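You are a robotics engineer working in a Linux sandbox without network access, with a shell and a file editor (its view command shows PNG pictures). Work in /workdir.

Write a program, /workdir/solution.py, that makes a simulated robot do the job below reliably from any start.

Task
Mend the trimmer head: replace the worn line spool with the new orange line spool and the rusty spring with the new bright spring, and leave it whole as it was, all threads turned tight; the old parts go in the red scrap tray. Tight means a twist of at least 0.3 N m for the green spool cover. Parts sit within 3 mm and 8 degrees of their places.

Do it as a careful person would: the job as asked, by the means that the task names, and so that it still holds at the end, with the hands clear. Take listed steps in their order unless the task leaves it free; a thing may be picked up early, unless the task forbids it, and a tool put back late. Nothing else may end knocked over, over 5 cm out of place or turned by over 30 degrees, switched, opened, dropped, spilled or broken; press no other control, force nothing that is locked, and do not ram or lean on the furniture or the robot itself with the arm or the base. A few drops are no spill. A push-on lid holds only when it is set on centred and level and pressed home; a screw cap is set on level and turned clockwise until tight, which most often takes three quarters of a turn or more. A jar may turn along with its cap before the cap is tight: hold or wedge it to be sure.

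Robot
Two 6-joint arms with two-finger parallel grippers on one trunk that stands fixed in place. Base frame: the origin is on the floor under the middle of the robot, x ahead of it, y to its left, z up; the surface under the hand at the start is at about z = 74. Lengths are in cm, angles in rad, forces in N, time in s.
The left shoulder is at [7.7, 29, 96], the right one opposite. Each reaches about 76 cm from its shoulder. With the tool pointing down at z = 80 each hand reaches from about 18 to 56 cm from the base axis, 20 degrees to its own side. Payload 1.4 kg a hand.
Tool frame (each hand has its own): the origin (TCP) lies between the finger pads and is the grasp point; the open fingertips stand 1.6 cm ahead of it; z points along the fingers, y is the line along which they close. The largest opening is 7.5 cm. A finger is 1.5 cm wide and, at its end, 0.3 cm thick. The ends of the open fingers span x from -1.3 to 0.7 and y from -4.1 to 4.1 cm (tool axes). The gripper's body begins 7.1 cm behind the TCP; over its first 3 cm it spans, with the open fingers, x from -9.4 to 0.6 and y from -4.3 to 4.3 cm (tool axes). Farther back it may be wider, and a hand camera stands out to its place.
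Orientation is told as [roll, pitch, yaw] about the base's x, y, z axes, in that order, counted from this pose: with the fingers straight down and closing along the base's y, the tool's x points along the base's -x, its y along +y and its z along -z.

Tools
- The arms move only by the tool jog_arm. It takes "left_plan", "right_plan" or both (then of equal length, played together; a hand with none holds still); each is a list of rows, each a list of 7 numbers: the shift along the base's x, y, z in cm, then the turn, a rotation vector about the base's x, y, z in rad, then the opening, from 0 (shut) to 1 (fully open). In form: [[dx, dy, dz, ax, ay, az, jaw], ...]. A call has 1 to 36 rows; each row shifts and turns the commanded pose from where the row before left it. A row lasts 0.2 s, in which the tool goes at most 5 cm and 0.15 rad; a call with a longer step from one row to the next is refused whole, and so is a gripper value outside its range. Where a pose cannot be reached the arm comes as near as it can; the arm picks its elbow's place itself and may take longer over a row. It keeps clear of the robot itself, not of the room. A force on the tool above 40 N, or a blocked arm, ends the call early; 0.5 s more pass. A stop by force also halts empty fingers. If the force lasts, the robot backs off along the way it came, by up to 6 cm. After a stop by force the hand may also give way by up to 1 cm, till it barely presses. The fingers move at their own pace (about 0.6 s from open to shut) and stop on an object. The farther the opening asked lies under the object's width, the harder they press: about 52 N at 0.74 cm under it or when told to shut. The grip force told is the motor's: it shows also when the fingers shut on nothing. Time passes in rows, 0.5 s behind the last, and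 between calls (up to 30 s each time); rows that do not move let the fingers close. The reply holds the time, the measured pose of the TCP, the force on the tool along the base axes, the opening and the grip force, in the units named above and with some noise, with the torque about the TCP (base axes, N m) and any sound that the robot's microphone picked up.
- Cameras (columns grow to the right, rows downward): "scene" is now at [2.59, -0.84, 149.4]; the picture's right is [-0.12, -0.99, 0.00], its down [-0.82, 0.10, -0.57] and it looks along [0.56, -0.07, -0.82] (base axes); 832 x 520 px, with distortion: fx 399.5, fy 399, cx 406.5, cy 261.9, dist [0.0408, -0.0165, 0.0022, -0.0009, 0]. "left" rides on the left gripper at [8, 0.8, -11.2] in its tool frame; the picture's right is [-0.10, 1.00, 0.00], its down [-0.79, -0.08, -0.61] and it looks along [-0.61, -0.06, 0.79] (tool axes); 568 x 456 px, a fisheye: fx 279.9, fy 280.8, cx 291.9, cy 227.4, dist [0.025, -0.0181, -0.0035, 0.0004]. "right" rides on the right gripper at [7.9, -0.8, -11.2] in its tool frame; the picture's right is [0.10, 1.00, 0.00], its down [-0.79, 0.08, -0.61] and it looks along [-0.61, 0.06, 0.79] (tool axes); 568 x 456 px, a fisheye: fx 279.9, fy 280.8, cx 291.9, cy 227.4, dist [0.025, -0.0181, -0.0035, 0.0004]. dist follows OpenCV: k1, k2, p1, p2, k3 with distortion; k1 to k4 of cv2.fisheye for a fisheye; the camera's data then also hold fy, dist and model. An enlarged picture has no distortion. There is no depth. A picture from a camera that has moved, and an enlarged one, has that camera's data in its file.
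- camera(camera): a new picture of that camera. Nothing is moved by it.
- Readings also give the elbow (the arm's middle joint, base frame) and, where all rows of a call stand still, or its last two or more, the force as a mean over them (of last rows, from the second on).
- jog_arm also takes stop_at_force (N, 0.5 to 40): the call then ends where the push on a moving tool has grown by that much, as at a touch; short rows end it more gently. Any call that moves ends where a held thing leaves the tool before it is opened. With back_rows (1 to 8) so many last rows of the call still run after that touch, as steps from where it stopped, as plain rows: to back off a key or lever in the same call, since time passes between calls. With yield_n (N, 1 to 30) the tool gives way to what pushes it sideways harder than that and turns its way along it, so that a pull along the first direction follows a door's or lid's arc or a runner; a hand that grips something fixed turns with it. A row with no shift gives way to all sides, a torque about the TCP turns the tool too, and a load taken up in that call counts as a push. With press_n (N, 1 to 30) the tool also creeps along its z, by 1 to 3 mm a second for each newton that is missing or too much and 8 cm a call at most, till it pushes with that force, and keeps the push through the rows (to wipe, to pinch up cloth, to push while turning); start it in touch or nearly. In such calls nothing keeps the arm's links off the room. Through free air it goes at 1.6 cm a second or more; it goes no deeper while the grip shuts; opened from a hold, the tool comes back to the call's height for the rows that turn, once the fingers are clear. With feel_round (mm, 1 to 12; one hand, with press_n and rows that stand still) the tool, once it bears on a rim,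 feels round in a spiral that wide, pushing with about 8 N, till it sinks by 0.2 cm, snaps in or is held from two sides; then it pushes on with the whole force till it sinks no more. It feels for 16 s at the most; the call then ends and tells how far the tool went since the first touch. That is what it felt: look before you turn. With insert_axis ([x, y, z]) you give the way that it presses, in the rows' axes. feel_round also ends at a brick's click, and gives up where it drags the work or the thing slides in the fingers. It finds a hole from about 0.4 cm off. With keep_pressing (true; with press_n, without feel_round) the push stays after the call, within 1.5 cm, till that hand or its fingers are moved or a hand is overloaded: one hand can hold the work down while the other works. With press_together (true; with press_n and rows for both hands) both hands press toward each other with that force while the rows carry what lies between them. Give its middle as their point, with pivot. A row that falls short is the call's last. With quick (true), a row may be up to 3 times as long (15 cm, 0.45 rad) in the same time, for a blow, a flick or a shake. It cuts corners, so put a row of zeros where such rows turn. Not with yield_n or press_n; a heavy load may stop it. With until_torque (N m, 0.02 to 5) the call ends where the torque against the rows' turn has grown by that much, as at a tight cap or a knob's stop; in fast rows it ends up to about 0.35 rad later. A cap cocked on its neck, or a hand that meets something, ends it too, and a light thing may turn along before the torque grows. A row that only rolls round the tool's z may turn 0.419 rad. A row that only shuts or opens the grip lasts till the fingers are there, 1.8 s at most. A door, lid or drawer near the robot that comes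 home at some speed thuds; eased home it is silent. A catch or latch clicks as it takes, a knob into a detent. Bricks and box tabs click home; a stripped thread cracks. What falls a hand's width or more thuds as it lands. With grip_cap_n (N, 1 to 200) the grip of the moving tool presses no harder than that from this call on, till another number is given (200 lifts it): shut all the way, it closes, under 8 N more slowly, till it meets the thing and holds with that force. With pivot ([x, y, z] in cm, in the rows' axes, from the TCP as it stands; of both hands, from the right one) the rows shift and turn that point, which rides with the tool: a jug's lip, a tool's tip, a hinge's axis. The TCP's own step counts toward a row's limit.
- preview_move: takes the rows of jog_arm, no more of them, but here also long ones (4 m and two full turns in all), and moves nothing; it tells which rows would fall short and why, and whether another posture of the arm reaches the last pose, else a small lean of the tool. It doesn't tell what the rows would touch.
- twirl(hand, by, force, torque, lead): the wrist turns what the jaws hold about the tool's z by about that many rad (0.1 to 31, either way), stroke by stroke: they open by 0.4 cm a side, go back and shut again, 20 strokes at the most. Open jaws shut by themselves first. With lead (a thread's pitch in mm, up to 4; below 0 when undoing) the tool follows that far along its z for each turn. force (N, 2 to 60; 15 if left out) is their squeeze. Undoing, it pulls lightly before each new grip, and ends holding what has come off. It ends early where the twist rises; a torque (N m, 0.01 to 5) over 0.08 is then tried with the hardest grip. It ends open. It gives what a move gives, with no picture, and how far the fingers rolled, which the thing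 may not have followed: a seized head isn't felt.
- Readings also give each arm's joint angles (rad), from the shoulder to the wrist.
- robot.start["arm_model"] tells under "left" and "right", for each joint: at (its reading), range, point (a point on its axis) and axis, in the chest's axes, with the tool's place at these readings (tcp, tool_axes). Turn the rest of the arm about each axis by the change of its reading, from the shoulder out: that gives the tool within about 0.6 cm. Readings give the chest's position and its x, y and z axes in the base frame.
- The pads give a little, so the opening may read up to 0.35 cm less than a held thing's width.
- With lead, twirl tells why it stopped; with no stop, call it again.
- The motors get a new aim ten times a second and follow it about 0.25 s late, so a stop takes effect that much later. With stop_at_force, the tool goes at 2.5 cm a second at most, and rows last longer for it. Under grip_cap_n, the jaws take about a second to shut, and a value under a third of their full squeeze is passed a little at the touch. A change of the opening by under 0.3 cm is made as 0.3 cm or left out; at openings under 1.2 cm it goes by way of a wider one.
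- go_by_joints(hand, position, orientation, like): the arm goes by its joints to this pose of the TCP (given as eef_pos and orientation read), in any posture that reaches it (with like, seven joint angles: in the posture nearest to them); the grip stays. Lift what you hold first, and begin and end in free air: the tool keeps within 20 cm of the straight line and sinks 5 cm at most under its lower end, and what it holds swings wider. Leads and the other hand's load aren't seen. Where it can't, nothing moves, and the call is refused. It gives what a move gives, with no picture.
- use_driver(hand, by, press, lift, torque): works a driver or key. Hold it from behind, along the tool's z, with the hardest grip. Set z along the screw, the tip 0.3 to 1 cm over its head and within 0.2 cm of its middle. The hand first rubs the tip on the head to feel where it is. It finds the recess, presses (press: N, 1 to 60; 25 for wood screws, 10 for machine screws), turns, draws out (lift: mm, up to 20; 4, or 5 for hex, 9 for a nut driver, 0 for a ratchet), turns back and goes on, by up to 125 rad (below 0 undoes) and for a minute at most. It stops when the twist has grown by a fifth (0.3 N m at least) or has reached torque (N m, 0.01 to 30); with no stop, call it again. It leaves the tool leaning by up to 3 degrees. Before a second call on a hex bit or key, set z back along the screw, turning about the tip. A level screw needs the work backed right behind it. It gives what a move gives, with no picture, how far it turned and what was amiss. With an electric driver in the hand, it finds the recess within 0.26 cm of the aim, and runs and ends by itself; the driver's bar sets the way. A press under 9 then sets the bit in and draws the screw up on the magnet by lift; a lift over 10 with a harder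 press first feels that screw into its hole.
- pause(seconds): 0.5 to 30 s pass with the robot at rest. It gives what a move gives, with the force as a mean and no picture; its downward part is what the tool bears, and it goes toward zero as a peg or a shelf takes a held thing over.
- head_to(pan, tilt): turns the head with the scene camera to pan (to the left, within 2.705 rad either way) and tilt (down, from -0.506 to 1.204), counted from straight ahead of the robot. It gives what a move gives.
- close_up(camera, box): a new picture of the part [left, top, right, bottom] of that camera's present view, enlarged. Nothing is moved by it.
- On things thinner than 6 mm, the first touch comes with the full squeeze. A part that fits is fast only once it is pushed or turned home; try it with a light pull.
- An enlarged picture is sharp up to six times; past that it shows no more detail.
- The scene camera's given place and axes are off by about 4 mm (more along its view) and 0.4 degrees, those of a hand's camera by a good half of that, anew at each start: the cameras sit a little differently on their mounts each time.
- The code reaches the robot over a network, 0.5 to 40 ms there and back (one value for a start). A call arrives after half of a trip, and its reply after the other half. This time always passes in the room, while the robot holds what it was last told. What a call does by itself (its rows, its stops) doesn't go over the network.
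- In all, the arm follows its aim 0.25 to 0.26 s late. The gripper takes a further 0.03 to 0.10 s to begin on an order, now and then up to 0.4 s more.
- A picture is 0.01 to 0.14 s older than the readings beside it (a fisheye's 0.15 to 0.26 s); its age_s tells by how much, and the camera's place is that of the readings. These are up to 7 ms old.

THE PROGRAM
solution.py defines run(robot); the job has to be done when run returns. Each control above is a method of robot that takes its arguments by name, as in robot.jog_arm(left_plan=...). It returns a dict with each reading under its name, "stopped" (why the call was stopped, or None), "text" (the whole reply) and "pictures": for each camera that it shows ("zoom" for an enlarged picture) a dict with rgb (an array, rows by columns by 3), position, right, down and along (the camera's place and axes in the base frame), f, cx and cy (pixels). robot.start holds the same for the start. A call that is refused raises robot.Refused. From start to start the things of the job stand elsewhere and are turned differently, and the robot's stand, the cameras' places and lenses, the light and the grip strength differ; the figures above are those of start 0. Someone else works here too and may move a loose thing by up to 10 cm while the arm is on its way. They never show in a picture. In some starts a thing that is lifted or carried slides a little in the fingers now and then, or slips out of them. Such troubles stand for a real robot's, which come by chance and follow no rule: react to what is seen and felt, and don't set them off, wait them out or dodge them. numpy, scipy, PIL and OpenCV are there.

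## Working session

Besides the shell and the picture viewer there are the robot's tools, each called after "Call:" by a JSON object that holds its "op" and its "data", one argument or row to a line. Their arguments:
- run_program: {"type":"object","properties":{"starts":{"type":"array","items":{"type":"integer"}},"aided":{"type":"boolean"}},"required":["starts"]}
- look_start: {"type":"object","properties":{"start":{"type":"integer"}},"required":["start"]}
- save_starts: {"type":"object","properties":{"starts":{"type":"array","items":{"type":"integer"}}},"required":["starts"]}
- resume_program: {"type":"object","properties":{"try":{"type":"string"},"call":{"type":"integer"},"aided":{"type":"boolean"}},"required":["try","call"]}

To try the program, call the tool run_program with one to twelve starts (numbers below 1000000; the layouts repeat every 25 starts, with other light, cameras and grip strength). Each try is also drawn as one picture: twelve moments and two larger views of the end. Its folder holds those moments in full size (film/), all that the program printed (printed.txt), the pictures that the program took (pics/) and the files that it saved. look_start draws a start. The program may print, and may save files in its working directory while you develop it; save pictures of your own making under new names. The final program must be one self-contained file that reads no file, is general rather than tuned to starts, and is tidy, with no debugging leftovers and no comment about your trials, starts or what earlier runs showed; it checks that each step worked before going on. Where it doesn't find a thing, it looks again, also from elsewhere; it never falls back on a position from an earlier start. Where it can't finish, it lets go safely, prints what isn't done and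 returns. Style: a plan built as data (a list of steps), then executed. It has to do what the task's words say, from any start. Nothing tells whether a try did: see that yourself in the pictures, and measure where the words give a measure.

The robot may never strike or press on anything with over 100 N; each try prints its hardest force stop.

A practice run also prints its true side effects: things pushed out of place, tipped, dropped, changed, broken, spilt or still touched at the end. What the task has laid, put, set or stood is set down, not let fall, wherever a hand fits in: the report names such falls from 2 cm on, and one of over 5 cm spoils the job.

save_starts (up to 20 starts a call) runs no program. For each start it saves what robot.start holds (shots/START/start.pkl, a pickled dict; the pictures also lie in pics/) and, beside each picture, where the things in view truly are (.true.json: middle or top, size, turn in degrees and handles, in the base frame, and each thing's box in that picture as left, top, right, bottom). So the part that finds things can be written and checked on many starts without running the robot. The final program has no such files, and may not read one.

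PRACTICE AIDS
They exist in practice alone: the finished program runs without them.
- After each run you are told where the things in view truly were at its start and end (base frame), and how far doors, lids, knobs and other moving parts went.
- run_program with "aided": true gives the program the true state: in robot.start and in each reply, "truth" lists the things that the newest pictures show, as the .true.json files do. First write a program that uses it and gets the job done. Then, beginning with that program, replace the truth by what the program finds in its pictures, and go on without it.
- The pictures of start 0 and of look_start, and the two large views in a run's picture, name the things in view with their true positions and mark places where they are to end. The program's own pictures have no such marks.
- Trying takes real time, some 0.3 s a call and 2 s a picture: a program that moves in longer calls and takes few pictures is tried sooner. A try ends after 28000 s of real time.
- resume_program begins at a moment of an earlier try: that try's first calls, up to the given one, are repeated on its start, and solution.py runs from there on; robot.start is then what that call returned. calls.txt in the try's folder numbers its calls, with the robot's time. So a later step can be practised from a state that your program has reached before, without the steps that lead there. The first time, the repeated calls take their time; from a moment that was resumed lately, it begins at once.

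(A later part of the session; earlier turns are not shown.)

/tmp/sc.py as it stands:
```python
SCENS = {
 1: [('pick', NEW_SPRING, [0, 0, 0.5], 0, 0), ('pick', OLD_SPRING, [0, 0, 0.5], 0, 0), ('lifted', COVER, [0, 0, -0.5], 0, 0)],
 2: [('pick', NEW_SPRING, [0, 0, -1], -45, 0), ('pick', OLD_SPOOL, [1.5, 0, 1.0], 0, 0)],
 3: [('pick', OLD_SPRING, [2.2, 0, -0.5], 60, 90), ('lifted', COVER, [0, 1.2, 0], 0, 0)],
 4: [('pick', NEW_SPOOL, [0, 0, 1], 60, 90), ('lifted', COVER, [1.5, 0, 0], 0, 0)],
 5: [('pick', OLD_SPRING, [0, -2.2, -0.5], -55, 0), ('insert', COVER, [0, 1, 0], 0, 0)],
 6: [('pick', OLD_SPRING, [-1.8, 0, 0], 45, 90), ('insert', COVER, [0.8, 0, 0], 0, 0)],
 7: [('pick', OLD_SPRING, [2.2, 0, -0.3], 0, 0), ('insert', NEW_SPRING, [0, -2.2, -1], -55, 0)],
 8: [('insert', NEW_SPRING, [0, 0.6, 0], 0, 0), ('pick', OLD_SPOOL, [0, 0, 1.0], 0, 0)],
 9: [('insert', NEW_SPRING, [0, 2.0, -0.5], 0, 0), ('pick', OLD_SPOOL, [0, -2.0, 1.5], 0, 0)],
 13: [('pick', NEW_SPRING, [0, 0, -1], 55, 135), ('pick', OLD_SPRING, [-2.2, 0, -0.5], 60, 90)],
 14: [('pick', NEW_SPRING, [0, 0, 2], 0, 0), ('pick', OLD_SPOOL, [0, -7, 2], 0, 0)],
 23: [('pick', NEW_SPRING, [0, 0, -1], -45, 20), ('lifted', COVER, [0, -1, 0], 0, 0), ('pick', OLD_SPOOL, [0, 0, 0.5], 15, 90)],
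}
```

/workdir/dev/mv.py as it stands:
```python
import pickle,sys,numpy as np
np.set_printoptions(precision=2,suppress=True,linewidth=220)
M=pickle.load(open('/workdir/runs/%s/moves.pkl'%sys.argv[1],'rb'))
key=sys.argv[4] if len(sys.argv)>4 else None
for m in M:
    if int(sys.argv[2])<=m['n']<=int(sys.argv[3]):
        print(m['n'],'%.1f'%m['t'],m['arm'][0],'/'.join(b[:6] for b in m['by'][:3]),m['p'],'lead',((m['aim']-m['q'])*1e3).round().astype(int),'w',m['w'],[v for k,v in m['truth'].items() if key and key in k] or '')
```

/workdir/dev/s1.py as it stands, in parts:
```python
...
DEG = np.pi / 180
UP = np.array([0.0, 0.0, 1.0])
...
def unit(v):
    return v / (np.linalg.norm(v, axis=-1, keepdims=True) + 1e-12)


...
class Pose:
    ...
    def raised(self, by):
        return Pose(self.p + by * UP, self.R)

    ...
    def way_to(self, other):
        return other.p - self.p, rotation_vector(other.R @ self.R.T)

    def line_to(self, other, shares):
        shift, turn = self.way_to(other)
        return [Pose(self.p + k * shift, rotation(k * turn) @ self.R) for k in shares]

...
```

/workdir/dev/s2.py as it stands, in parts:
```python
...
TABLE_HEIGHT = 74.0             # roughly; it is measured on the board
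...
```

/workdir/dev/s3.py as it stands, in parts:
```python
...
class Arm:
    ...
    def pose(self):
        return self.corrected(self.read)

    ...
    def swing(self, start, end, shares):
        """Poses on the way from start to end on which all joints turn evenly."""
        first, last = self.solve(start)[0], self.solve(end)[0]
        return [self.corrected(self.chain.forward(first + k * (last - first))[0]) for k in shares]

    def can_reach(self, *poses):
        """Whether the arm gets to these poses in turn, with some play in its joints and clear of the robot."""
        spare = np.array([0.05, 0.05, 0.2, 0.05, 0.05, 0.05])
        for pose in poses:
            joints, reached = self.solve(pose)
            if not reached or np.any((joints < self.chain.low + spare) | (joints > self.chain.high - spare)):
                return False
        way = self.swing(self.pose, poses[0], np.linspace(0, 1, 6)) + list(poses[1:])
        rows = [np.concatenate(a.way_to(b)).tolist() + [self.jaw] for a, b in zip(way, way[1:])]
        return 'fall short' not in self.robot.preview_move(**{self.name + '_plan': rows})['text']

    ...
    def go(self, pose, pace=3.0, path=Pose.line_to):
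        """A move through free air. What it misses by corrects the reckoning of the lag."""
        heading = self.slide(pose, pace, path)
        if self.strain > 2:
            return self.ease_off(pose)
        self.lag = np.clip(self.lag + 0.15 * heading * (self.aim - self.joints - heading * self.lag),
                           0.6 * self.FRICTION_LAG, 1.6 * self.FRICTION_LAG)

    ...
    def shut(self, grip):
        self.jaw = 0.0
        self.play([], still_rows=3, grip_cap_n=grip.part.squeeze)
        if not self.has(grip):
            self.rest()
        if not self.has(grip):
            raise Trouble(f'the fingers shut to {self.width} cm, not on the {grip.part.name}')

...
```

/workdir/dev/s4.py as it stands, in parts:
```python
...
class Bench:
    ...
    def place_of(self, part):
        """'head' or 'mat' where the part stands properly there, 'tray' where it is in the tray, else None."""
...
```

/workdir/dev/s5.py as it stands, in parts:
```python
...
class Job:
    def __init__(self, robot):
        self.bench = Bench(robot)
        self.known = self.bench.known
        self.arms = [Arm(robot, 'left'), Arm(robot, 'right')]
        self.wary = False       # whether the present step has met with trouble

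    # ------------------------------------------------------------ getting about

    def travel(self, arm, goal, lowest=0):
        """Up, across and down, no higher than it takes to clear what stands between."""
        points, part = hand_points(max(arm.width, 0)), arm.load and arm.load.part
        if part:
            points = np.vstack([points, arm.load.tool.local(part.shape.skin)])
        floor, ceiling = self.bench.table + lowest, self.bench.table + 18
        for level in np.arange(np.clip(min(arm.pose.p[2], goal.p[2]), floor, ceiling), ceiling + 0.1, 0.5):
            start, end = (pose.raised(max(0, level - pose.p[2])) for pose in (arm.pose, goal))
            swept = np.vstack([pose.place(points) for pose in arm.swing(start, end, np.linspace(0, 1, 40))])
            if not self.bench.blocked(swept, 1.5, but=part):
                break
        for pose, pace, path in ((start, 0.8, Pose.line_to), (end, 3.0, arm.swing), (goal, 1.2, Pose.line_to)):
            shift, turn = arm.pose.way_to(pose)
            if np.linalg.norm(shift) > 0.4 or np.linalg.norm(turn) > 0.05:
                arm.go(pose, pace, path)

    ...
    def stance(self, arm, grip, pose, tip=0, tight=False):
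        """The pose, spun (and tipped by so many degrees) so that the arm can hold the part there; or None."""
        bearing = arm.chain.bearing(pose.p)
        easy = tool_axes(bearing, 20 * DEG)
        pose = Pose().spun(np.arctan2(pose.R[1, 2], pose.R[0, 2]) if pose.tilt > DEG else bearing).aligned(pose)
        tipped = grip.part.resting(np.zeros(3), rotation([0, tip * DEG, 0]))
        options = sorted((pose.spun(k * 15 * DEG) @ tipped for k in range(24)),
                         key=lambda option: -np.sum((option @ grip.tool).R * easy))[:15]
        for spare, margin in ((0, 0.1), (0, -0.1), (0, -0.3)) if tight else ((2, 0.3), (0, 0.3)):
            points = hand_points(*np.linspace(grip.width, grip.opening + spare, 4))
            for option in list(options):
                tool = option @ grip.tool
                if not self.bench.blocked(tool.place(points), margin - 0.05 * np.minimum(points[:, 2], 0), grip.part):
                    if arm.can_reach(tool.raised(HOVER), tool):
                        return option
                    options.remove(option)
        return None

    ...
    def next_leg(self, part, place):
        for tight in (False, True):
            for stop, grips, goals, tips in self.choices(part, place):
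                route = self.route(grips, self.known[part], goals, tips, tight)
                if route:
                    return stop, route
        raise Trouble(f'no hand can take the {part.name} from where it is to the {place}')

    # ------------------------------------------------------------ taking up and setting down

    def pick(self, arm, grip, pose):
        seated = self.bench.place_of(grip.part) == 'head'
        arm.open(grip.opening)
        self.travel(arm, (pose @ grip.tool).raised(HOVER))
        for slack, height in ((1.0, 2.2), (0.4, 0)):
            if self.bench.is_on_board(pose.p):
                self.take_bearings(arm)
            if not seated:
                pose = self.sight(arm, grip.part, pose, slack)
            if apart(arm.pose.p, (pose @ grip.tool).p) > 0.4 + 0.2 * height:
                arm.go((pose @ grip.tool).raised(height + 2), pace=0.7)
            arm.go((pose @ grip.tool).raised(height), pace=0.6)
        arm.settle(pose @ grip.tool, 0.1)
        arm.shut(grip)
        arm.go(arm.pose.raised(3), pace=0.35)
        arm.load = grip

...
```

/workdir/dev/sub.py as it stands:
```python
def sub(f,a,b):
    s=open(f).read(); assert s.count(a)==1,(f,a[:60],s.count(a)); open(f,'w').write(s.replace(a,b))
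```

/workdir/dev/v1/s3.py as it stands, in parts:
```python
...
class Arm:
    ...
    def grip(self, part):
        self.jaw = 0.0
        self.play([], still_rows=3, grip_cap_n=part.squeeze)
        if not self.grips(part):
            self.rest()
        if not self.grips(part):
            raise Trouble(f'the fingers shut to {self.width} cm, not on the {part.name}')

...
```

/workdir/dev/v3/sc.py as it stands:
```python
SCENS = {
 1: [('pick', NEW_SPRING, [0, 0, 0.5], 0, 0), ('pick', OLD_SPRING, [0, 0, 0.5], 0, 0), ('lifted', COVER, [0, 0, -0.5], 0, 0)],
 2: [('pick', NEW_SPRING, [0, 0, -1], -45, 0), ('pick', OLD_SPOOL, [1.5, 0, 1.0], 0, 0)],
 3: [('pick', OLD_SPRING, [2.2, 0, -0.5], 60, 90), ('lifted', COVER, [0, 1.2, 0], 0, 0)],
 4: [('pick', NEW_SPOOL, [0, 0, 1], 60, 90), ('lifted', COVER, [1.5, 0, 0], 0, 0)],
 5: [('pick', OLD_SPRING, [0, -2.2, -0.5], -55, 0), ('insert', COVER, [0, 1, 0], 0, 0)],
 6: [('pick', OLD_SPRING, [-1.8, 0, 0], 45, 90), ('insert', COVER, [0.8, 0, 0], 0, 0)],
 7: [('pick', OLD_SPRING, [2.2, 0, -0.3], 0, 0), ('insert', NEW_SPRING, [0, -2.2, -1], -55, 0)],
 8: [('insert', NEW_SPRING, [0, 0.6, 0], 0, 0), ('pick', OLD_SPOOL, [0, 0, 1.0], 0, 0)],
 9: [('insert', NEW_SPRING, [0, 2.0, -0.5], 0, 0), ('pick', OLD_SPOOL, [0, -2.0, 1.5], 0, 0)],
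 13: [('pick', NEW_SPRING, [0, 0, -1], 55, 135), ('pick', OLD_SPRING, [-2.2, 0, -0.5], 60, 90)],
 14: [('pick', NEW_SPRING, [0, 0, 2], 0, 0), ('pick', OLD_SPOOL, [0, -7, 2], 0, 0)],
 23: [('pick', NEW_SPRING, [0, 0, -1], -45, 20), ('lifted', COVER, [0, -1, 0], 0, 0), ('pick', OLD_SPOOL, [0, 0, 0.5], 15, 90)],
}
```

```bash
cd /workdir; ls; cat lg.sh; cat dev/md.sh dev/mi.sh dev/mk.sh; cat dev/dbg.py; cat dev/sc.py; cat dev/inj.py
```

```text
dev
lg.sh
mont.py
pics
runs
shots
solution.py
start0
#!/bin/bash
# lg.sh run from to
awk -v a=${2:-0} -v b=${3:-9999} '{n=substr($1,2)+0; if(n>=a&&n<=b)print}' /workdir/runs/$1/log.txt | grep -v -e 'times;' -e 'stops so far' -e STOPPED | sed 's/  */ /g; s/\[ /[/g; s/ \]/]/g; s/; the commanded pose.*//; s/board of the/board/' | cut -c1-170
./mk.sh s1.py s2.py s3.py s4.py s5.py dbg.py
./mk.sh s1.py s2.py s3.py s4.py s5.py dbg.py lay.py sc.py inj.py; python3 -c "import ast;ast.parse(open('/workdir/solution.py').read())"
#!/bin/bash
cd /workdir/dev; cat "$@" > ../solution.py


# ======== development layer
import pickle, time, traceback
np.set_printoptions(precision=2, suppress=True, linewidth=220)
NAMES = {'spool cover': 'green spool cover', 'worn spool': 'worn line spool', 'orange spool': 'orange line spool', 'rusty spring': 'rusty spring', 'bright spring': 'bright spring', 'scrap tray': 'red scrap tray'}
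class Spy:
    def __init__(s, robot):
        s._r = robot; s.start = robot.start; s.Refused = robot.Refused; s.n = 0; s.t = 0; s.truth = {}; s.pics = 0; s.log = []; s.t0 = time.time()
    def __getattr__(s, name):
        def call(**kw):
            r = getattr(s._r, name)(**kw)
            if name == 'preview_move': return r
            s.n += 1; s.t = r.get('t', s.t); s.last = r
            if r.get('pictures'): s.pics += 1; s.picn = s.n
            if 'truth' in r: s.truth = {t['name']: t for t in r['truth']}
            ex = {k: v for k, v in r.items() if not k.startswith(('left', 'right', 'chest', 'head', 't', 'pictures', 'stop')) and 'times' not in k}
            ex = [l for l in r['text'].split('\n') if not l.startswith(('left_', 'right_', 'chest', 'head', 't:', 'left joints', 'right joints')) and 'times;' not in l and '.png' not in l]
            if ex and not r.get('pictures'): say('  EXTRA', ex)
            if r.get('stopped'): say('  STOP', r['stopped'][:70].replace(';', ','), r.get('left_width'), r.get('right_width'), {k[:8]: (v.get('centre'), v.get('tilt')) for k, v in s.truth.items() if k in NAMES.values()})
            return r
        return call
LOG = open('log.txt', 'w')
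import builtins
def say(*a): builtins.print('[%d %.0fs]' % (SPY.n, SPY.t), *a, file=LOG, flush=True)
def print(*a):
    say(*a)
    if not a[0].startswith('Done'): builtins.print('[%d]' % SPY.n, *a)
def tru(th):
    t = SPY.truth.get(NAMES.get(th.name)); return (t['centre'], t['yaw'], t['tilt']) if t else ''
def wrap(cls, name, after=None, before=None):
    f = getattr(cls, name)
    def g(*a, **k):
        if before: before(*a, **k)
        r = f(*a, **k)
        if after: after(r, *a, **k)
        return r
    setattr(cls, name, g)
def fitted(r, shape, view, colour, guess, slack, tilt):
    th = [t for t in (*PARTS, BOARD, TRAY) if t.shape is shape and t.colour is colour][0]
    if tilt > 0.2 and r[1] < shape.LEAST_MATCH: return
    SPY.log.append(dict(n=SPY.picn, k=SPY.pics, thing=th.name, view=(view.pose.p, view.pose.R), guess=(guess.p, guess.R), slack=slack, tilt=tilt, fit=(r[0].p, r[0].R), match=r[1], truth=tru(th)))
    say('   fit#%d' % SPY.pics, 'S' if view.pose.p[2] > 130 else 'H', th.name[:12], 'm%.2f' % r[1], th.middle(r[0]), 'd', r[0].p - guess.p, 'ax', np.degrees(r[0].R[:2, 2]).round(1), tru(th))
wrap(Solid, 'fit', fitted); wrap(Coil, 'fit', fitted)
def held(arm): return (arm.load.part.middle(arm.pose @ arm.load.tool.inverse()), tru(arm.load.part), 'w', arm.width) if arm.load else ()
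def lean(R): return round(np.degrees(np.arctan2(R[0, 2], -R[2, 2])), 1) if abs(R[2, 1]) < 0.7 else 'ends'
wrap(Job, 'next_leg', lambda r, job, part, place: say('LEG', part.name, r[0], r[1].arm.name, 'lean', lean(r[1].grip.tool.R), 'open', r[1].grip.opening, r[1].first.p, round(r[1].first.tilt / DEG), r[1].last.p, round(r[1].last.tilt / DEG), 'z', (r[1].first @ r[1].grip.tool).R[:, 2], (r[1].last @ r[1].grip.tool).R[:, 2]))
wrap(Job, 'check_load', lambda r, job, arm: say('  hold', arm.load.tool.p, 'lean', lean(arm.load.tool.R), arm.width))
wrap(Arm, 'shut', lambda r, arm, grip: say('  grip', arm.pose.p, arm.width, tru(grip.part)))
wrap(Job, 'release', None, lambda job, arm, spot: say('  release', *held(arm)))
wrap(Job, 'reach_over_cover', lambda r, job: say('  span', r[1] / DEG))
wrap(Bench, 'record', lambda r, b, view, thing, pose: say('  SEEN', thing.name, thing.middle(b.known[thing]), round(b.known[thing].tilt / DEG), tru(thing)))
wrap(Arm, 'slide', lambda r, arm, pose, pace, *a: pace <= 0.3 and say('  slid, short by', arm.pose.p - pose.p, *held(arm)), lambda arm, pose, pace, *a: pace <= 0.3 and arm.load and say('  slide from', *held(arm)))
TW = []
wrap(Job, 'turn_cover', lambda r, job, arm, yaw, rise: TW.append('%.2f' % r))
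def flush(arm, *a):
    if TW: say('  twists', ' '.join(TW), arm.pose.p, tru(COVER)); TW.clear()
wrap(Arm, 'open', None, flush); wrap(Job, 'travel', None, lambda job, arm, goal, **k: flush(arm))
MOVES = []
import sys
def played(r, arm, aims, still_rows=1, **k):
    f = sys._getframe(2); names = []
    while f and len(names) < 4:
        if f.f_code.co_name not in ('g', '<lambda>'): names.append(f.f_code.co_name)
        f = f.f_back
    MOVES.append(dict(n=SPY.n, t=SPY.t, arm=arm.name, by=names, aims=np.array(aims), aim=arm.aim.copy(), q=arm.joints.copy(), lag=arm.lag.copy(), p=arm.pose.p, read=arm.read.p, w=arm.width, T=arm.torque, F=SPY.last[arm.name + '_contact_force'], truth={k: (v.get('centre'), v.get('yaw'), v.get('tilt')) for k, v in SPY.truth.items() if k in NAMES.values()}))
wrap(Arm, 'play', played); wrap(Arm, 'rest', lambda r, arm: played(r, arm, []))
N0 = [0]
def off(arm, pose): s, t = pose.way_to(arm.pose); return '%s %.1f' % (s, np.linalg.norm(t) / DEG)
def before_settle(arm, pose, within): N0[:] = SPY.n, off(arm, pose)
wrap(Arm, 'settle', lambda r, arm, pose, within: say('  settle', N0[1], '->', off(arm, pose), 'in', SPY.n - N0[0]), before_settle)
_run = run
def run(robot):
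    global SPY
    SPY = Spy(robot)
    try: _run(SPY)
    except Exception: traceback.print_exc(file=__import__('sys').stdout)
    finally:
        pickle.dump(SPY.log, open('fits.pkl', 'wb')); pickle.dump(MOVES, open('moves.pkl', 'wb')); print('real %.0fs, cpu %.0fs, pics %d' % (time.time() - SPY.t0, time.process_time(), SPY.pics))
SCENS = {
 1: [('pick', OLD_SPRING, [-0.5, 0, 0.8], 0, 0), ('pick', NEW_SPRING, [0, 0, 1.5], 10, 0)],
 2: [('lifted', OLD_SPOOL, [0, -9, 2], 0, 0), ('pick', NEW_SPRING, [0, -8, 5], 0, 0)],
 3: [('pick', OLD_SPRING, [0, -0.5, 0.8], 0, 0), ('pick', NEW_SPOOL, [0, 0, 1], 75, 90)],
 4: [('pick', OLD_SPOOL, [0.5, 0.5, 1], 0, 0), ('pick', OLD_SPRING, [0.5, 0, 0.8], 0, 0)],
 5: [('pick', OLD_SPRING, [0.35, -0.35, 1.5], 0, 0), ('lifted', COVER, [0, 0.3, 0], 0, 0)],
 6: [('pick', OLD_SPRING, [-1.8, 0, 0], 45, 90), ('insert', NEW_SPOOL, [0.8, 0, 0], 0, 0)],
 7: [('lifted', COVER, [-8, 0, 0.7], 0, 0), ('pick', OLD_SPRING, [0.35, 0.35, 1.5], 0, 0)],
 8: [('lifted', OLD_SPOOL, [0, -5, 1], 0, 0), ('pick', OLD_SPRING, [-0.35, 0.35, 1.5], 0, 0)],
 9: [('pick', OLD_SPRING, [-0.35, -0.35, 1.5], 0, 0), ('insert', NEW_SPOOL, [0, 7, 1], 0, 0)],
 13: [('lifted', COVER, [0.3, 0, 0], 0, 0), ('insert', NEW_SPRING, [0, 6, 1], 0, 0)],
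 14: [('lifted', COVER, [-0.3, 0, 0], 0, 0), ('insert', NEW_SPRING, [-0.5, 0, 0], 0, 0)],
 23: [('lifted', OLD_SPOOL, [0, -4, 1], 0, 0), ('pick', OLD_SPRING, [0, -2.5, 1.5], 0, 0)],
}


# ======== development: deliberate drops, to practise recovery
SCEN = None
def drop(job, arm, shift, tip, heading):
    """shift (x, y, z) of the part, tip in degrees about a level axis at this heading from the arm's bearing"""
    part = arm.load.part; pose = arm.pose @ arm.load.tool.inverse(); mid = Pose(part.middle(pose))
    axis = radial(arm.chain.bearing(pose.p) + (heading + 90) * DEG)
    goal = Pose(mid.p + shift, rotation(tip * DEG * axis)) @ mid.inverse() @ arm.pose
    if shift[2] > 0.6: arm.slide(arm.pose.raised(shift[2]), 0.6)
    arm.slide(goal, 0.6)
    arm.jaw = min(1, (arm.load.width + 1.5) / 7.5); arm.play([], still_rows=2)
    arm.slide(arm.pose.raised(4), 1.0); arm.jaw = 0.0; arm.play([], still_rows=3)
    say('INJECTED', part.name, shift, tip, heading, tru(part))
    raise Trouble('injected drop')
def due(kind, part):
    for e in SCEN:
        if e[0] == kind and e[1] is part:
            SCEN.remove(e); return e[2:]
def after_pick(r, job, arm, grip, pose):
    e = due('pick', grip.part)
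    if e:
        try: drop(job, arm, *e)
        finally:
            if np.linalg.norm(e[0]) < 2.5: arm.load = None
def before_insert(job, arm, seat):
    part = arm.load.part; e = due('insert', part)
    if e:
        job.travel(arm, (seat.raised(part.entry - part.seat + 0.5) @ arm.load.tool).raised(1.8)); job.take_bearings(arm)
        arm.go((seat.raised(part.entry - part.seat + 1.5) @ arm.load.tool), 0.5); drop(job, arm, *e)
def before_down(job, arm, spot, place):
    e = due('lifted', arm.load.part)
    if e: drop(job, arm, *e)
wrap(Job, 'pick', after_pick); wrap(Job, 'insert', None, before_insert); wrap(Job, 'set_down', None, before_down)
_run2 = run
def run(robot):
    global SCEN
    key = [t for t in robot.start['truth'] if t['name'] == 'orange line spool'][0]['centre']
    SCEN = list(SCENS[min(LAY, key=lambda k: np.hypot(*np.subtract(LAY[k], key[:2])))])
    _run2(robot)
```

```bash
cd /workdir; ls tries 2>/dev/null | tail -30; ls -d */ | head -30
```

```text
dev/
pics/
runs/
shots/
start0/
```

```bash
cd /workdir; ls runs | tail -30; for r in runs/033*; do echo == $r; cut -c1-200 $r/printed.txt | head -12; done
```

```text
031_start4
031_start5
031_start6
031_start7
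031_start8
031_start9
032_start1
032_start13
032_start14
032_start2
032_start23
032_start3
032_start4
032_start5
032_start6
032_start7
032_start8
032_start9
033_start1
033_start13
033_start14
033_start2
033_start23
033_start3
033_start4
033_start5
033_start6
033_start7
033_start8
033_start9
== runs/033_start1
[248] Trouble in "put the rusty spring in the scrap tray": injected drop
[293] Trouble in "put the rusty spring in the scrap tray": something holds the left hand back
[423] Trouble in "set the bright spring on its post": injected drop
[767] real 1472s, cpu 116s, pics 148
== runs/033_start13
[143] Trouble in "unscrew the cover and set it aside": injected drop
[312] Trouble in "set the bright spring on its post": injected drop
[689] real 1332s, cpu 65s, pics 126
== runs/033_start14
[141] Trouble in "unscrew the cover and set it aside": injected drop
[161] Trouble in "unscrew the cover and set it aside": no hand can take the spool cover from where it is to the mat
[175] Trouble in "unscrew the cover and set it aside": no hand can take the spool cover from where it is to the mat
[189] Trouble in "unscrew the cover and set it aside": no hand can take the spool cover from where it is to the mat
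[203] Trouble in "unscrew the cover and set it aside": no hand can take the spool cover from where it is to the mat
[217] Trouble in "unscrew the cover and set it aside": no hand can take the spool cover from where it is to the mat
[225] Not done: unscrew the cover and set it aside; put the worn spool in the scrap tray; put the rusty spring in the scrap tray; set the bright spring on its post; set the orange spool over the sprin
[225] real 467s, cpu 32s, pics 54
== runs/033_start2
[222] Trouble in "put the worn spool in the scrap tray": injected drop
[254] Trouble in "put the worn spool in the scrap tray": something holds the left hand back
[371] Trouble in "set the bright spring on its post": injected drop
[394] Trouble in "set the bright spring on its post": the left hand does not see the bright spring where it was
[683] real 1416s, cpu 143s, pics 134
== runs/033_start23
[196] Trouble in "put the worn spool in the scrap tray": injected drop
[278] Trouble in "put the rusty spring in the scrap tray": injected drop
[620] real 1179s, cpu 62s, pics 120
== runs/033_start3
[230] Trouble in "put the rusty spring in the scrap tray": injected drop
[416] Trouble in "set the orange spool over the spring": injected drop
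[689] real 1294s, cpu 88s, pics 126
== runs/033_start4
[191] Trouble in "put the worn spool in the scrap tray": injected drop
[261] Trouble in "put the rusty spring in the scrap tray": injected drop
[652] real 1299s, cpu 91s, pics 125
== runs/033_start5
[142] Trouble in "unscrew the cover and set it aside": injected drop
[166] Trouble in "unscrew the cover and set it aside": no hand can take the spool cover from where it is to the mat
[180] Trouble in "unscrew the cover and set it aside": no hand can take the spool cover from where it is to the mat
[196] Trouble in "unscrew the cover and set it aside": no hand can take the spool cover from where it is to the mat
[210] Trouble in "unscrew the cover and set it aside": no hand can take the spool cover from where it is to the mat
[226] Trouble in "unscrew the cover and set it aside": no hand can take the spool cover from where it is to the mat
[234] Not done: unscrew the cover and set it aside; put the worn spool in the scrap tray; put the rusty spring in the scrap tray; set the bright spring on its post; set the orange spool over the sprin
[234] real 461s, cpu 24s, pics 54
== runs/033_start6
[228] Trouble in "put the rusty spring in the scrap tray": injected drop
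[268] Trouble in "put the rusty spring in the scrap tray": something holds the left hand back
[304] Trouble in "put the rusty spring in the scrap tray": something holds the left hand back
[340] Trouble in "put the rusty spring in the scrap tray": something holds the left hand back
[375] Trouble in "put the rusty spring in the scrap tray": something holds the left hand back
[411] Trouble in "put the rusty spring in the scrap tray": something holds the left hand back
[421] Not done: put the rusty spring in the scrap tray; set the bright spring on its post; set the orange spool over the spring; set the cover on and screw it tight; take the hands away and look the w
[421] real 978s, cpu 124s, pics 105
== runs/033_start7
[164] Trouble in "unscrew the cover and set it aside": injected drop
[246] Trouble in "put the rusty spring in the scrap tray": injected drop
[466] Trouble in "set the orange spool over the spring": the left hand does not see the orange spool where it was
[492] Trouble in "set the orange spool over the spring": the left arm's move ended early: out of reach
[516] Trouble in "set the orange spool over the spring": the left arm's move ended early: out of reach
[541] Trouble in "set the orange spool over the spring": the left arm's move ended early: out of reach
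[565] Trouble in "set the orange spool over the spring": the left arm's move ended early: out of reach
[591] Trouble in "set the orange spool over the spring": the left arm's move ended early: out of reach
[601] Not done: set the orange spool over the spring; set the cover on and screw it tight; take the hands away and look the work over
[601] real 1088s, cpu 77s, pics 137
== runs/033_start8
[194] Trouble in "put the worn spool in the scrap tray": injected drop
[279] Trouble in "put the rusty spring in the scrap tray": injected drop
[301] Trouble in "put the rusty spring in the scrap tray": no hand can take the rusty spring from where it is to the tray
[337] Trouble in "put the rusty spring in the scrap tray": something holds the left hand back
[358] Trouble in "put the rusty spring in the scrap tray": no hand can take the rusty spring from where it is to the tray
[806] real 1587s, cpu 175s, pics 165
== runs/033_start9
[178] Trouble in "put the worn spool in the scrap tray": the right arm's move ended early: stopped in row 2 (right hand): the arm was blocked; the commanded pose is now the measured one
[252] Trouble in "put the rusty spring in the scrap tray": injected drop
[288] Trouble in "put the rusty spring in the scrap tray": something holds the left hand back
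[323] Trouble in "put the rusty spring in the scrap tray": something holds the left hand back
[357] Trouble in "put the rusty spring in the scrap tray": something holds the left hand back
[392] Trouble in "put the rusty spring in the scrap tray": something holds the left hand back
[426] Trouble in "put the rusty spring in the scrap tray": something holds the left hand back
[436] Not done: put the rusty spring in the scrap tray; set the bright spring on its post; set the orange spool over the spring; set the cover on and screw it tight; take the hands away and look the w
[436] real 1069s, cpu 167s, pics 113
```

```bash
cd /workdir; ./lg.sh 033_start9 160 190; python3 dev/mv.py 033_start9 168 182 | cut -c1-220; sed -n 176,180p runs/033_start9/calls.txt | cut -c1-300
```

```text
[160 272s] fit#28 S orange spool m0.95 [36.33 19.48 76.67] d [-0.21 -0.11 0.42] ax [-0.1 -0.1] ([36.3, 19.2, 76.9], -44.0, 0)
[160 272s] SEEN orange spool [36.53 19.6 76.25] 0 ([36.3, 19.2, 76.9], -44.0, 0)
[161 272s] fit#29 S bright sprin m0.38 [50.37 46.87 74.68] d [0.02 0.04 -0.07] ax [0.9 0.2] ([50.0, 46.2, 75.4], 130.0, 0)
[161 272s] SEEN bright spring [50.32 46.82 74.76] 0 ([50.0, 46.2, 75.4], 130.0, 0)
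[162 272s] LEG worn spool tray right lean 38.0 open 6.0 [51.35 13.39 76.56] 0 [53.99 -22.05 73.76] 0 z [0.44 0.43 -0.79] [0.61 0.1 -0.79]
[169 295s] fit#32 H board m0.69 [51.98 14.66 76.54] d [0.74 1.34 2.29] ax [-5. -1.2] 
[173 300s] fit#33 H board m0.63 [51.06 13.61 74.44] d [-0.26 0.28 0.18] ax [-0.4 -0.2] 
[178 306s] STOP stopped in row 2 (right hand): the arm was blocked, the commanded pose 7.5 5.99 {'bright s': ([50.0, 46.2, 75.4], 0), 'orange l': ([36.3, 19.2, 76.9], 0),
[178 306s] Trouble in "put the worn spool in the scrap tray": the right arm's move ended early: stopped in row 2 (right hand): the arm was blocked
[186 320s] fit#34 S scrap tray m0.88 [55.35 -25.24 74.31] d [0.35 -0.19 -0.55] ax [1.2 0.3] 
[186 320s] SEEN scrap tray [54.97 -25.05 74.86] 0 
[187 320s] fit#35 S worn spool m0.61 [51.17 13.34 79.71] d [-0.17 -0.04 0.26] ax [-0.2 -0.2] ([50.9, 13.1, 80.1], -91.0, 0)
[187 320s] fit#35 S worn spool m0.61 [51.03 13.3 79.89] d [-0.31 -0.08 0.45] ax [-0.1 -0.2] ([50.9, 13.1, 80.1], -91.0, 0)
[187 320s] fit#35 S worn spool m0.29 [52.65 13.98 79.26] d [0.26 0.13 0.04] ax [20.5 9.3] ([50.9, 13.1, 80.1], -91.0, 0)
[187 320s] fit#35 S worn spool m0.30 [51.52 12.49 79.53] d [0.54 -0.18 0.5] ax [-7.4 -33.9] ([50.9, 13.1, 80.1], -91.0, 0)
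[187 320s] fit#35 S worn spool m0.27 [52.37 13.65 79.83] d [0.79 -0.08 0.46] ax [23.2 0.7] ([50.9, 13.1, 80.1], -91.0, 0)
[187 320s] fit#35 S worn spool m0.37 [52.18 14.06 79.82] d [0.83 0.54 0.41] ax [11.4 18.4] ([50.9, 13.1, 80.1], -91.0, 0)
[187 320s] fit#35 S worn spool m0.42 [51.29 14.26 79.38] d [0.05 0.53 0.08] ax [-13.7 22.6] ([50.9, 13.1, 80.1], -91.0, 0)
[187 320s] fit#35 S worn spool m0.47 [51.05 13.29 79.42] d [0.04 -0.04 0.12] ax [-25.3 -7.2] ([50.9, 13.1, 80.1], -91.0, 0)
[187 320s] fit#35 S worn spool m0.40 [51.02 12.56 79.41] d [0.38 -1. -0.08] ax [-14.1 -37.1] ([50.9, 13.1, 80.1], -91.0, 0)
[187 320s] fit#35 S worn spool m0.29 [51.19 12.58 79.95] d [0.84 -0.61 0.28] ax [6.3 -35.] ([50.9, 13.1, 80.1], -91.0, 0)
[187 320s] fit#35 S worn spool m0.27 [51.68 13.29 80.74] d [0.95 -0.31 0.81] ax [27.7 -2.7] ([50.9, 13.1, 80.1], -91.0, 0)
[187 320s] fit#35 S worn spool m0.26 [51.7 13.69 80.69] d [0.92 0.89 0.69] ax [23.8 8.4] ([50.9, 13.1, 80.1], -91.0, 0)
[187 320s] fit#35 S worn spool m0.33 [51.05 14.2 80.52] d [0.23 1.24 0.65] ax [3.4 29.6] ([50.9, 13.1, 80.1], -91.0, 0)
[187 320s] fit#35 S worn spool m0.31 [50.92 14.09 79.59] d [0.06 1.08 0.05] ax [-23.7 30.5] ([50.9, 13.1, 80.1], -91.0, 0)
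[187 320s] fit#35 S worn spool m0.38 [50.89 14.09 79.11] d [-0.54 0.66 -0.38] ax [-33.6 21.] ([50.9, 13.1, 80.1], -91.0, 0)
[187 320s] fit#35 S worn spool m0.35 [50.81 13.24 79.34] d [-0.56 -0.04 -0.1] ax [-39.6 -9.2] ([50.9, 13.1, 80.1], -91.0, 0)
[187 320s] fit#35 S worn spool m0.45 [51.13 12.67 79.01] d [-0.3 -0.69 -0.46] ax [-24.6 -31.7] ([50.9, 13.1, 80.1], -91.0, 0)
[187 320s] fit#35 S worn spool m0.28 [52. 12.77 77.93] d [0.3 -1.18 -0.36] ax [35.6 -38.5] ([50.9, 13.1, 80.1], -91.0, 0)
[187 320s] fit#35 S worn spool m0.28 [51.84 13.49 80.3] d [0.55 -0.33 0.48] ax [56.2 8.5] ([50.9, 13.1, 80.1], -91.0, 0)
[187 320s] fit#35 S worn spool m0.28 [51.98 14.09 79.75] d [0.72 0.56 0.39] ax [47.9 31.3] ([50.9, 13.1, 80.1], -91.0, 0)
[187 320s] fit#35 S worn spool m0.31 [51.65 14.39 78.9] d [0.36 1.15 0.4] ax [27.4 46.7] ([50.9, 13.1, 80.1], -91.0, 0)
[187 320s] fit#35 S worn spool m0.28 [51.64 14.3 78.24] d [-0.54 1.2 -0.26] ax [16.4 51.6] ([50.9, 13.1, 80.1], -91.0, 0)
[187 320s] fit#35 S worn spool m0.25 [50.27 13.68 79.57] d [-1.23 0.4 -0.9] ax [-46.6 26.5] ([50.9, 13.1, 80.1], -91.0, 0)
[187 320s] fit#35 S worn spool m0.41 [49.67 13.88 79.28] d [-1.78 -0.14 -0.61] ax [-55.2 12.5] ([50.9, 13.1, 80.1], -91.0, 0)
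[187 320s] fit#35 S worn spool m0.38 [49.89 12.48 78.75] d [-1.47 -0.89 -0.7] ax [-49.4 -29.1] ([50.9, 13.1, 80.1], -91.0, 0)
[187 320s] fit#35 S worn spool m0.26 [51.45 12.67 78.75] d [-0.2 -1.22 -0.46] ax [34.5 -29.3] ([50.9, 13.1, 80.1], -91.0, 0)
[187 320s] fit#35 S worn spool m0.31 [51.43 12.67 79.27] d [0.16 -0.6 -0.12] ax [44.5 -17.4] ([50.9, 13.1, 80.1], -91.0, 0)
[187 320s] fit#35 S worn spool m0.32 [51.73 13.8 80.63] d [0.05 0.05 -0.2] ax [52.7 22.2] ([50.9, 13.1, 80.1], -91.0, 0)
[187 320s] fit#35 S worn spool m0.27 [51.07 14.27 79.36] d [-0.19 0.73 -0.21] ax [26.7 42.3] ([50.9, 13.1, 80.1], -91.0, 0)
[187 320s] fit#35 S worn spool m0.29 [51.24 14.15 78.69] d [-0.71 1.25 -0.25] ax [11.9 38.9] ([50.9, 13.1, 80.1], -91.0, 0)
[187 320s] fit#35 S worn spool m0.28 [49.19 12.43 79.8] d [-1.18 -1.46 -0.66] ax [-48.1 -29.4] ([50.9, 13.1, 80.1], -91.0, 0)
[187 320s] SEEN worn spool [51.35 13.39 79.45] 0 ([50.9, 13.1, 80.1], -91.0, 0)
[188 320s] fit#36 S spool cover m0.68 [34.47 5.7 74.91] d [-0. 0. -0.05] ax [0.5 -0.] ([34.2, 5.5, 75.6], -52.0, 0)
[188 320s] SEEN spool cover [34.45 5.7 74.96] 0 ([34.2, 5.5, 75.6], -52.0, 0)
[189 320s] fit#37 S orange spool m0.96 [36.33 19.48 76.67] d [-0.19 -0.11 0.43] ax [-0.1 -0.2] ([36.3, 19.2, 76.9], -44.0, 0)
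[189 320s] SEEN orange spool [36.53 19.6 76.25] 0 ([36.3, 19.2, 76.9], -44.0, 0)
[190 320s] fit#38 S bright sprin m0.37 [50.35 46.85 74.71] d [0.01 0.03 -0.05] ax [0.9 0.1] ([50.0, 46.2, 75.4], 130.0, 0)
[190 320s] SEEN bright spring [50.33 46.82 74.76] 0 ([50.0, 46.2, 75.4], 130.0, 0)
168 295.0 r carrie/close_/take_b [51.09 13.01 85.56] lead [ -3 -30  11 -14  16  -7] w 5.99 
170 297.3 r follow/slide/go [50.93 13.05 84.56] lead [  7 -45  18 -21  14 -11] w 5.99 
171 298.8 r follow/slide/go [50.92 13.06 83.05] lead [  6 -41  24 -29  15  -8] w 5.99 
172 299.8 r carrie/close_/take_b [50.92 13.07 83.06] lead [  6 -42  25 -30  15  -8] w 5.99 
174 301.9 r follow/slide/go [51.09 13.1  80.79] lead [  8 -46  24 -20  14  12] w 5.99 
175 302.9 r settle/pick/bring [50.99 13.06 81.17] lead [  7 -45  19  -9  15  12] w 5.99 
176 303.8 r settle/pick/bring [50.97 13.03 81.17] lead [  9 -45   6 -12  20  13] w 5.99 
177 304.8 r settle/pick/bring [50.96 13.09 81.25] lead [  6 -47  -4 -19  13  11] w 5.99 
179 307.2 l let_go/carry_/run [ 20.12  46.68 100.09] lead [-1  0 -1  2 -2 -1] w 7.5 
181 309.0 r let_go/carry_/run [51.07 13.17 81.45] lead [0 0 0 0 0 0] w 5.99 
176 291.6 s jog_arm
177 292.9 s jog_arm
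178 293.9 s pause
179 293.9 s camera
180 295.0 s pause
```

```bash
cd /workdir; ./lg.sh 033_start7 462 495; python3 dev/mv.py 033_start7 483 493 | cut -c1-220
```

```text
[466 738s] fit#100 H orange spool m0.00 [33.82 37.83 76.73] d [0. 0. 0.] ax [0. 0.] ([26.6, 36.1, 76.9], -111.0, 0)
[466 738s] fit#100 H orange spool m0.00 [35.32 37.83 76.73] d [0. 0. 0.] ax [0. 0.] ([26.6, 36.1, 76.9], -111.0, 0)
[466 738s] fit#100 H orange spool m0.00 [34.57 39.13 76.73] d [0. 0. 0.] ax [0. 0.] ([26.6, 36.1, 76.9], -111.0, 0)
[466 738s] fit#100 H orange spool m0.00 [33.07 39.13 76.73] d [0. 0. 0.] ax [0. 0.] ([26.6, 36.1, 76.9], -111.0, 0)
[466 738s] fit#100 H orange spool m0.00 [32.32 37.83 76.73] d [0. 0. 0.] ax [-0. -0.] ([26.6, 36.1, 76.9], -111.0, 0)
[466 738s] fit#100 H orange spool m0.00 [33.07 36.53 76.73] d [0. 0. 0.] ax [0. 0.] ([26.6, 36.1, 76.9], -111.0, 0)
[466 738s] fit#100 H orange spool m0.00 [34.57 36.53 76.73] d [0. 0. 0.] ax [0. 0.] ([26.6, 36.1, 76.9], -111.0, 0)
[466 738s] Trouble in "set the orange spool over the spring": the left hand does not see the orange spool where it was
[473 747s] fit#101 S orange spool m0.00 [33.82 37.83 76.73] d [0. 0. 0.] ax [0. 0.] ([26.6, 36.1, 76.9], -111.0, 0)
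[473 747s] fit#101 S orange spool m0.00 [33.82 37.83 76.73] d [0. 0. 0.] ax [0. 0.] ([26.6, 36.1, 76.9], -111.0, 0)
[475 747s] fit#103 S orange spool m0.88 [25.19 36.72 77.15] d [0.3 0.44 0.42] ax [0.3 -0.5] ([26.6, 36.1, 76.9], -111.0, 0)
[475 747s] SEEN orange spool [25.32 36.93 76.73] 0 ([26.6, 36.1, 76.9], -111.0, 0)
[476 747s] fit#104 S bright sprin m0.40 [49.63 3.63 78.66] d [-0.17 -0.02 0.22] ax [1.1 0.1] ([51.0, 3.0, 78.6], 103.0, 0)
[476 747s] SEEN bright spring [49.77 3.65 78.44] 0 ([51.0, 3.0, 78.6], 103.0, 0)
[477 747s] fit#105 S spool cover m0.86 [38.66 4.55 75.84] d [-0.17 -0.02 0.4] ax [-0.8 -0.2] ([40.1, 4.0, 75.6], 27.0, 0)
[477 747s] SEEN spool cover [38.85 4.57 75.44] 0 ([40.1, 4.0, 75.6], 27.0, 0)
[482 758s] fit#107 H orange spool m0.90 [24.4 39.55 75.62] d [-0.98 2.74 -1.11] ax [1.2 -2.3] ([26.6, 36.1, 76.9], -111.0, 0)
[482 758s] SEEN orange spool [24.2 39.4 76.73] 0 ([26.6, 36.1, 76.9], -111.0, 0)
[483 761s] LEG orange spool head left lean 20.0 open 6.0 [24.2 39.4 73.84] 0 [49.77 3.66 77.04] 0 z [0.3 0.16 -0.94] [0.29 -0.18 -0.94]
[487 766s] fit#108 H orange spool m0.92 [24.83 39.66 76.34] d [0.53 0.5 -0.38] ax [1.8 -4.7] ([26.6, 36.1, 76.9], -111.0, 0)
[490 770s] fit#109 H orange spool m0.86 [25.01 39.3 76.32] d [0.19 -0.37 -0.02] ax [1.8 -4.6] ([26.6, 36.1, 76.9], -111.0, 0)
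[492 773s] EXTRA ["left hand out of reach, approached as far as the arm can: row 5 (row 5: the arm would meet the robot's body; short by 0.3 cm and 0.0 rad)"]
[492 773s] Trouble in "set the orange spool over the spring": the left arm's move ended early: out of reach
483 760.7 l follow/slide/go [ 20.04  46.85 100.03] lead [ -6 -23 -16  12 -16 -10] w 7.48 
484 762.1 l open/pick/bring [ 20.05  46.86 100.07] lead [ -6 -21 -16  13 -16 -10] w 5.98 
485 765.0 l follow/slide/go [23.89 39.33 83.41] lead [  7 -10  11 -18  11  14] w 5.98 
486 766.0 l carrie/close_/sight [23.89 39.33 83.41] lead [  7  -9  10 -17  11  14] w 5.98 
488 768.7 l follow/slide/go [24.36 39.32 80.26] lead [ 10   7  10 -13  18  15] w 5.98 
489 769.7 l carrie/close_/sight [24.34 39.32 80.25] lead [ 10   6  11 -14  17  17] w 5.98 
491 771.4 l follow/slide/go [24.73 38.97 80.33] lead [  8 -10 -16 -20  15  11] w 5.98 
493 773.9 l let_go/carry_/run [24.57 38.93 79.02] lead [ 0 -1  1  0  0  0] w 5.98 
```

```bash
cd /workdir/dev; mkdir -p v4; cp s[1-5].py v4/; cat > /tmp/e.py <<'EOF'
from sub import sub
sub('s3.py', '''        way = self.swing(self.pose, poses[0], np.linspace(0, 1, 6)) + list(poses[1:])
''', '''        nearer = Pose(poses[-1].p + 2 * unit(self.base + TABLE_HEIGHT * UP - poses[-1].p), poses[-1].R)
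        way = [*self.swing(self.pose, poses[0], np.linspace(0, 1, 6)), *poses[1:], nearer]
''')
sub('s1.py', '''    def line_to(self, other, shares):''', '''    def is_near(self, other, distance, angle):
        return bool(np.all(np.linalg.norm(self.way_to(other), axis=1) < [distance, angle]))

    def line_to(self, other, shares):''')
sub('s5.py', '''            shift, turn = arm.pose.way_to(pose)
            if np.linalg.norm(shift) > 0.4 or np.linalg.norm(turn) > 0.05:
''', '''            if not arm.pose.is_near(pose, 0.4, 0.05):
''')
sub('s5.py', '''        self.wary = False       # whether the present step has met with trouble
''', '''        self.wary = False       # whether the present step has met with trouble
        self.in_vain = []       # the tool's poses in which the part now wanted could not be gripped
''')
sub('s5.py', '''                         key=lambda option: -np.sum((option @ grip.tool).R * easy))[:15]
''', '''                         key=lambda option: -np.sum((option @ grip.tool).R * easy))[:15]
        for tried in self.in_vain:
            options = [option for option in options if not tried.is_near(option @ grip.tool, 3, 18 * DEG)]
''')
sub('s5.py', '''                    return stop, route
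        raise Trouble''', '''                    return stop, route
        if self.in_vain:
            self.in_vain.clear()
            return self.next_leg(part, place)
        raise Trouble''')
sub('s5.py', '''        seated = self.bench.place_of(grip.part) == 'head'
''', '''        seated = self.bench.place_of(grip.part) == 'head'
        self.in_vain.append(pose @ grip.tool)
''')
sub('s5.py', '''        arm.shut(grip)
        arm.go(arm.pose.raised(3), pace=0.35)''', '''        arm.shut(grip)
        self.in_vain.clear()
        arm.go(arm.pose.raised(3), pace=0.35)''')
EOF
PYTHONPATH=. python3 /tmp/e.py; cd ..; ./lg.sh 033_start6 228 306 | grep -v 'fit#.* S ' | cut -c1-190 | head -70
```

```text
[228 379s] INJECTED rusty spring [-1.8, 0, 0] 45 90 ([50.4, -9.4, 78.1], -105.0, 90)
[228 379s] Trouble in "put the rusty spring in the scrap tray": injected drop
[237 391s] SEEN scrap tray [55.19 -43.91 75.21] 0 ([54.5, -45.0, 75.5], -90.0, 0)
[238 391s] SEEN rusty spring [50.72 -8.52 77.86] 90 ([50.4, -9.4, 78.1], -105.0, 90)
[239 391s] SEEN spool cover [37.11 -6.23 75.31] 0 ([36.9, -6.9, 75.6], -11.0, 0)
[240 391s] SEEN orange spool [55.51 28.1 76.6] 0 ([55.4, 27.1, 76.9], -1.0, 0)
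[241 391s] SEEN bright spring [54.77 14.33 75.11] 0 ([54.5, 13.4, 75.4], -54.0, 0)
[247 412s] fit#51 H board m0.88 [51.1 -6.11 74.52] d [-0.21 0.06 -0.1] ax [-0.2 0.1] 
[249 413s] fit#52 H rusty spring m0.48 [50.78 -8.5 77.89] d [0.05 0.02 0.04] ax [55.6 -13.7] ([50.4, -9.4, 78.1], -105.0, 90)
[249 413s] SEEN rusty spring [50.77 -8.49 77.83] 90 ([50.4, -9.4, 78.1], -105.0, 90)
[252 424s] LEG rusty spring mat left lean ends open 3.800001 [49.41 -8.15 77.84] 90 [41.4 6. 74.66] 90 z [-0.17 -0.69 -0.71] [-0. -0.26 -0.97]
[258 453s] fit#54 H board m0.48 [50.8 -7.8 75.28] d [-0.52 -1.68 0.67] ax [0.3 3.2] 
[260 454s] fit#55 H rusty spring m0.53 [50.76 -8.42 78.] d [-0.01 0.07 0.16] ax [55.6 -13.9] ([50.4, -9.4, 78.1], -105.0, 90)
[264 459s] fit#56 H board m0.48 [51.25 -6.14 74.57] d [-0.06 0.02 -0.04] ax [-0.2 0.4] 
[266 460s] fit#57 H rusty spring m0.51 [50.77 -8.46 78.01] d [0.01 -0.04 0.02] ax [55.6 -13.9] ([50.4, -9.4, 78.1], -105.0, 90)
[268 464s] Trouble in "put the rusty spring in the scrap tray": something holds the left hand back
[275 477s] SEEN scrap tray [55.2 -44.02 75.21] 0 ([54.5, -45.0, 75.5], -90.0, 0)
[276 477s] SEEN rusty spring [50.73 -8.53 77.86] 90 ([50.4, -9.4, 78.1], -105.0, 90)
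[277 477s] SEEN spool cover [37.11 -6.23 75.31] 0 ([36.9, -6.9, 75.6], -11.0, 0)
[278 477s] SEEN orange spool [55.49 28.1 76.6] 0 ([55.4, 27.1, 76.9], -1.0, 0)
[279 477s] SEEN bright spring [54.64 14.29 75.11] 0 ([54.5, 13.4, 75.4], -54.0, 0)
[285 490s] fit#64 H board m0.90 [51.29 -6.16 74.61] d [-0.03 0.02 -0.] ax [0. -0.] 
[287 491s] fit#65 H rusty spring m0.48 [50.79 -8.51 77.93] d [0.06 0.03 0.08] ax [55.5 -14.] ([50.4, -9.4, 78.1], -105.0, 90)
[287 491s] SEEN rusty spring [50.78 -8.49 77.85] 90 ([50.4, -9.4, 78.1], -105.0, 90)
[290 502s] LEG rusty spring mat left lean ends open 3.800001 [49.42 -8.14 77.86] 90 [41.4 6. 74.66] 90 z [-0.18 -0.68 -0.71] [-0. -0.26 -0.97]
[295 531s] fit#66 H board m0.44 [51.54 -5.87 74.65] d [0.22 0.3 0.04] ax [-0. 0.1] 
[297 532s] fit#67 H rusty spring m0.55 [50.77 -8.47 78.02] d [-0.01 0.01 0.17] ax [55.6 -13.8] ([50.4, -9.4, 78.1], -105.0, 90)
[300 536s] fit#68 H board m0.47 [51.33 -6.16 74.56] d [0.01 0.01 -0.05] ax [-0. -0.] 
[302 537s] fit#69 H rusty spring m0.52 [50.77 -8.46 78.01] d [-0. 0.02 -0.02] ax [55.5 -14.] ([50.4, -9.4, 78.1], -105.0, 90)
[304 541s] Trouble in "put the rusty spring in the scrap tray": something holds the left hand back
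```

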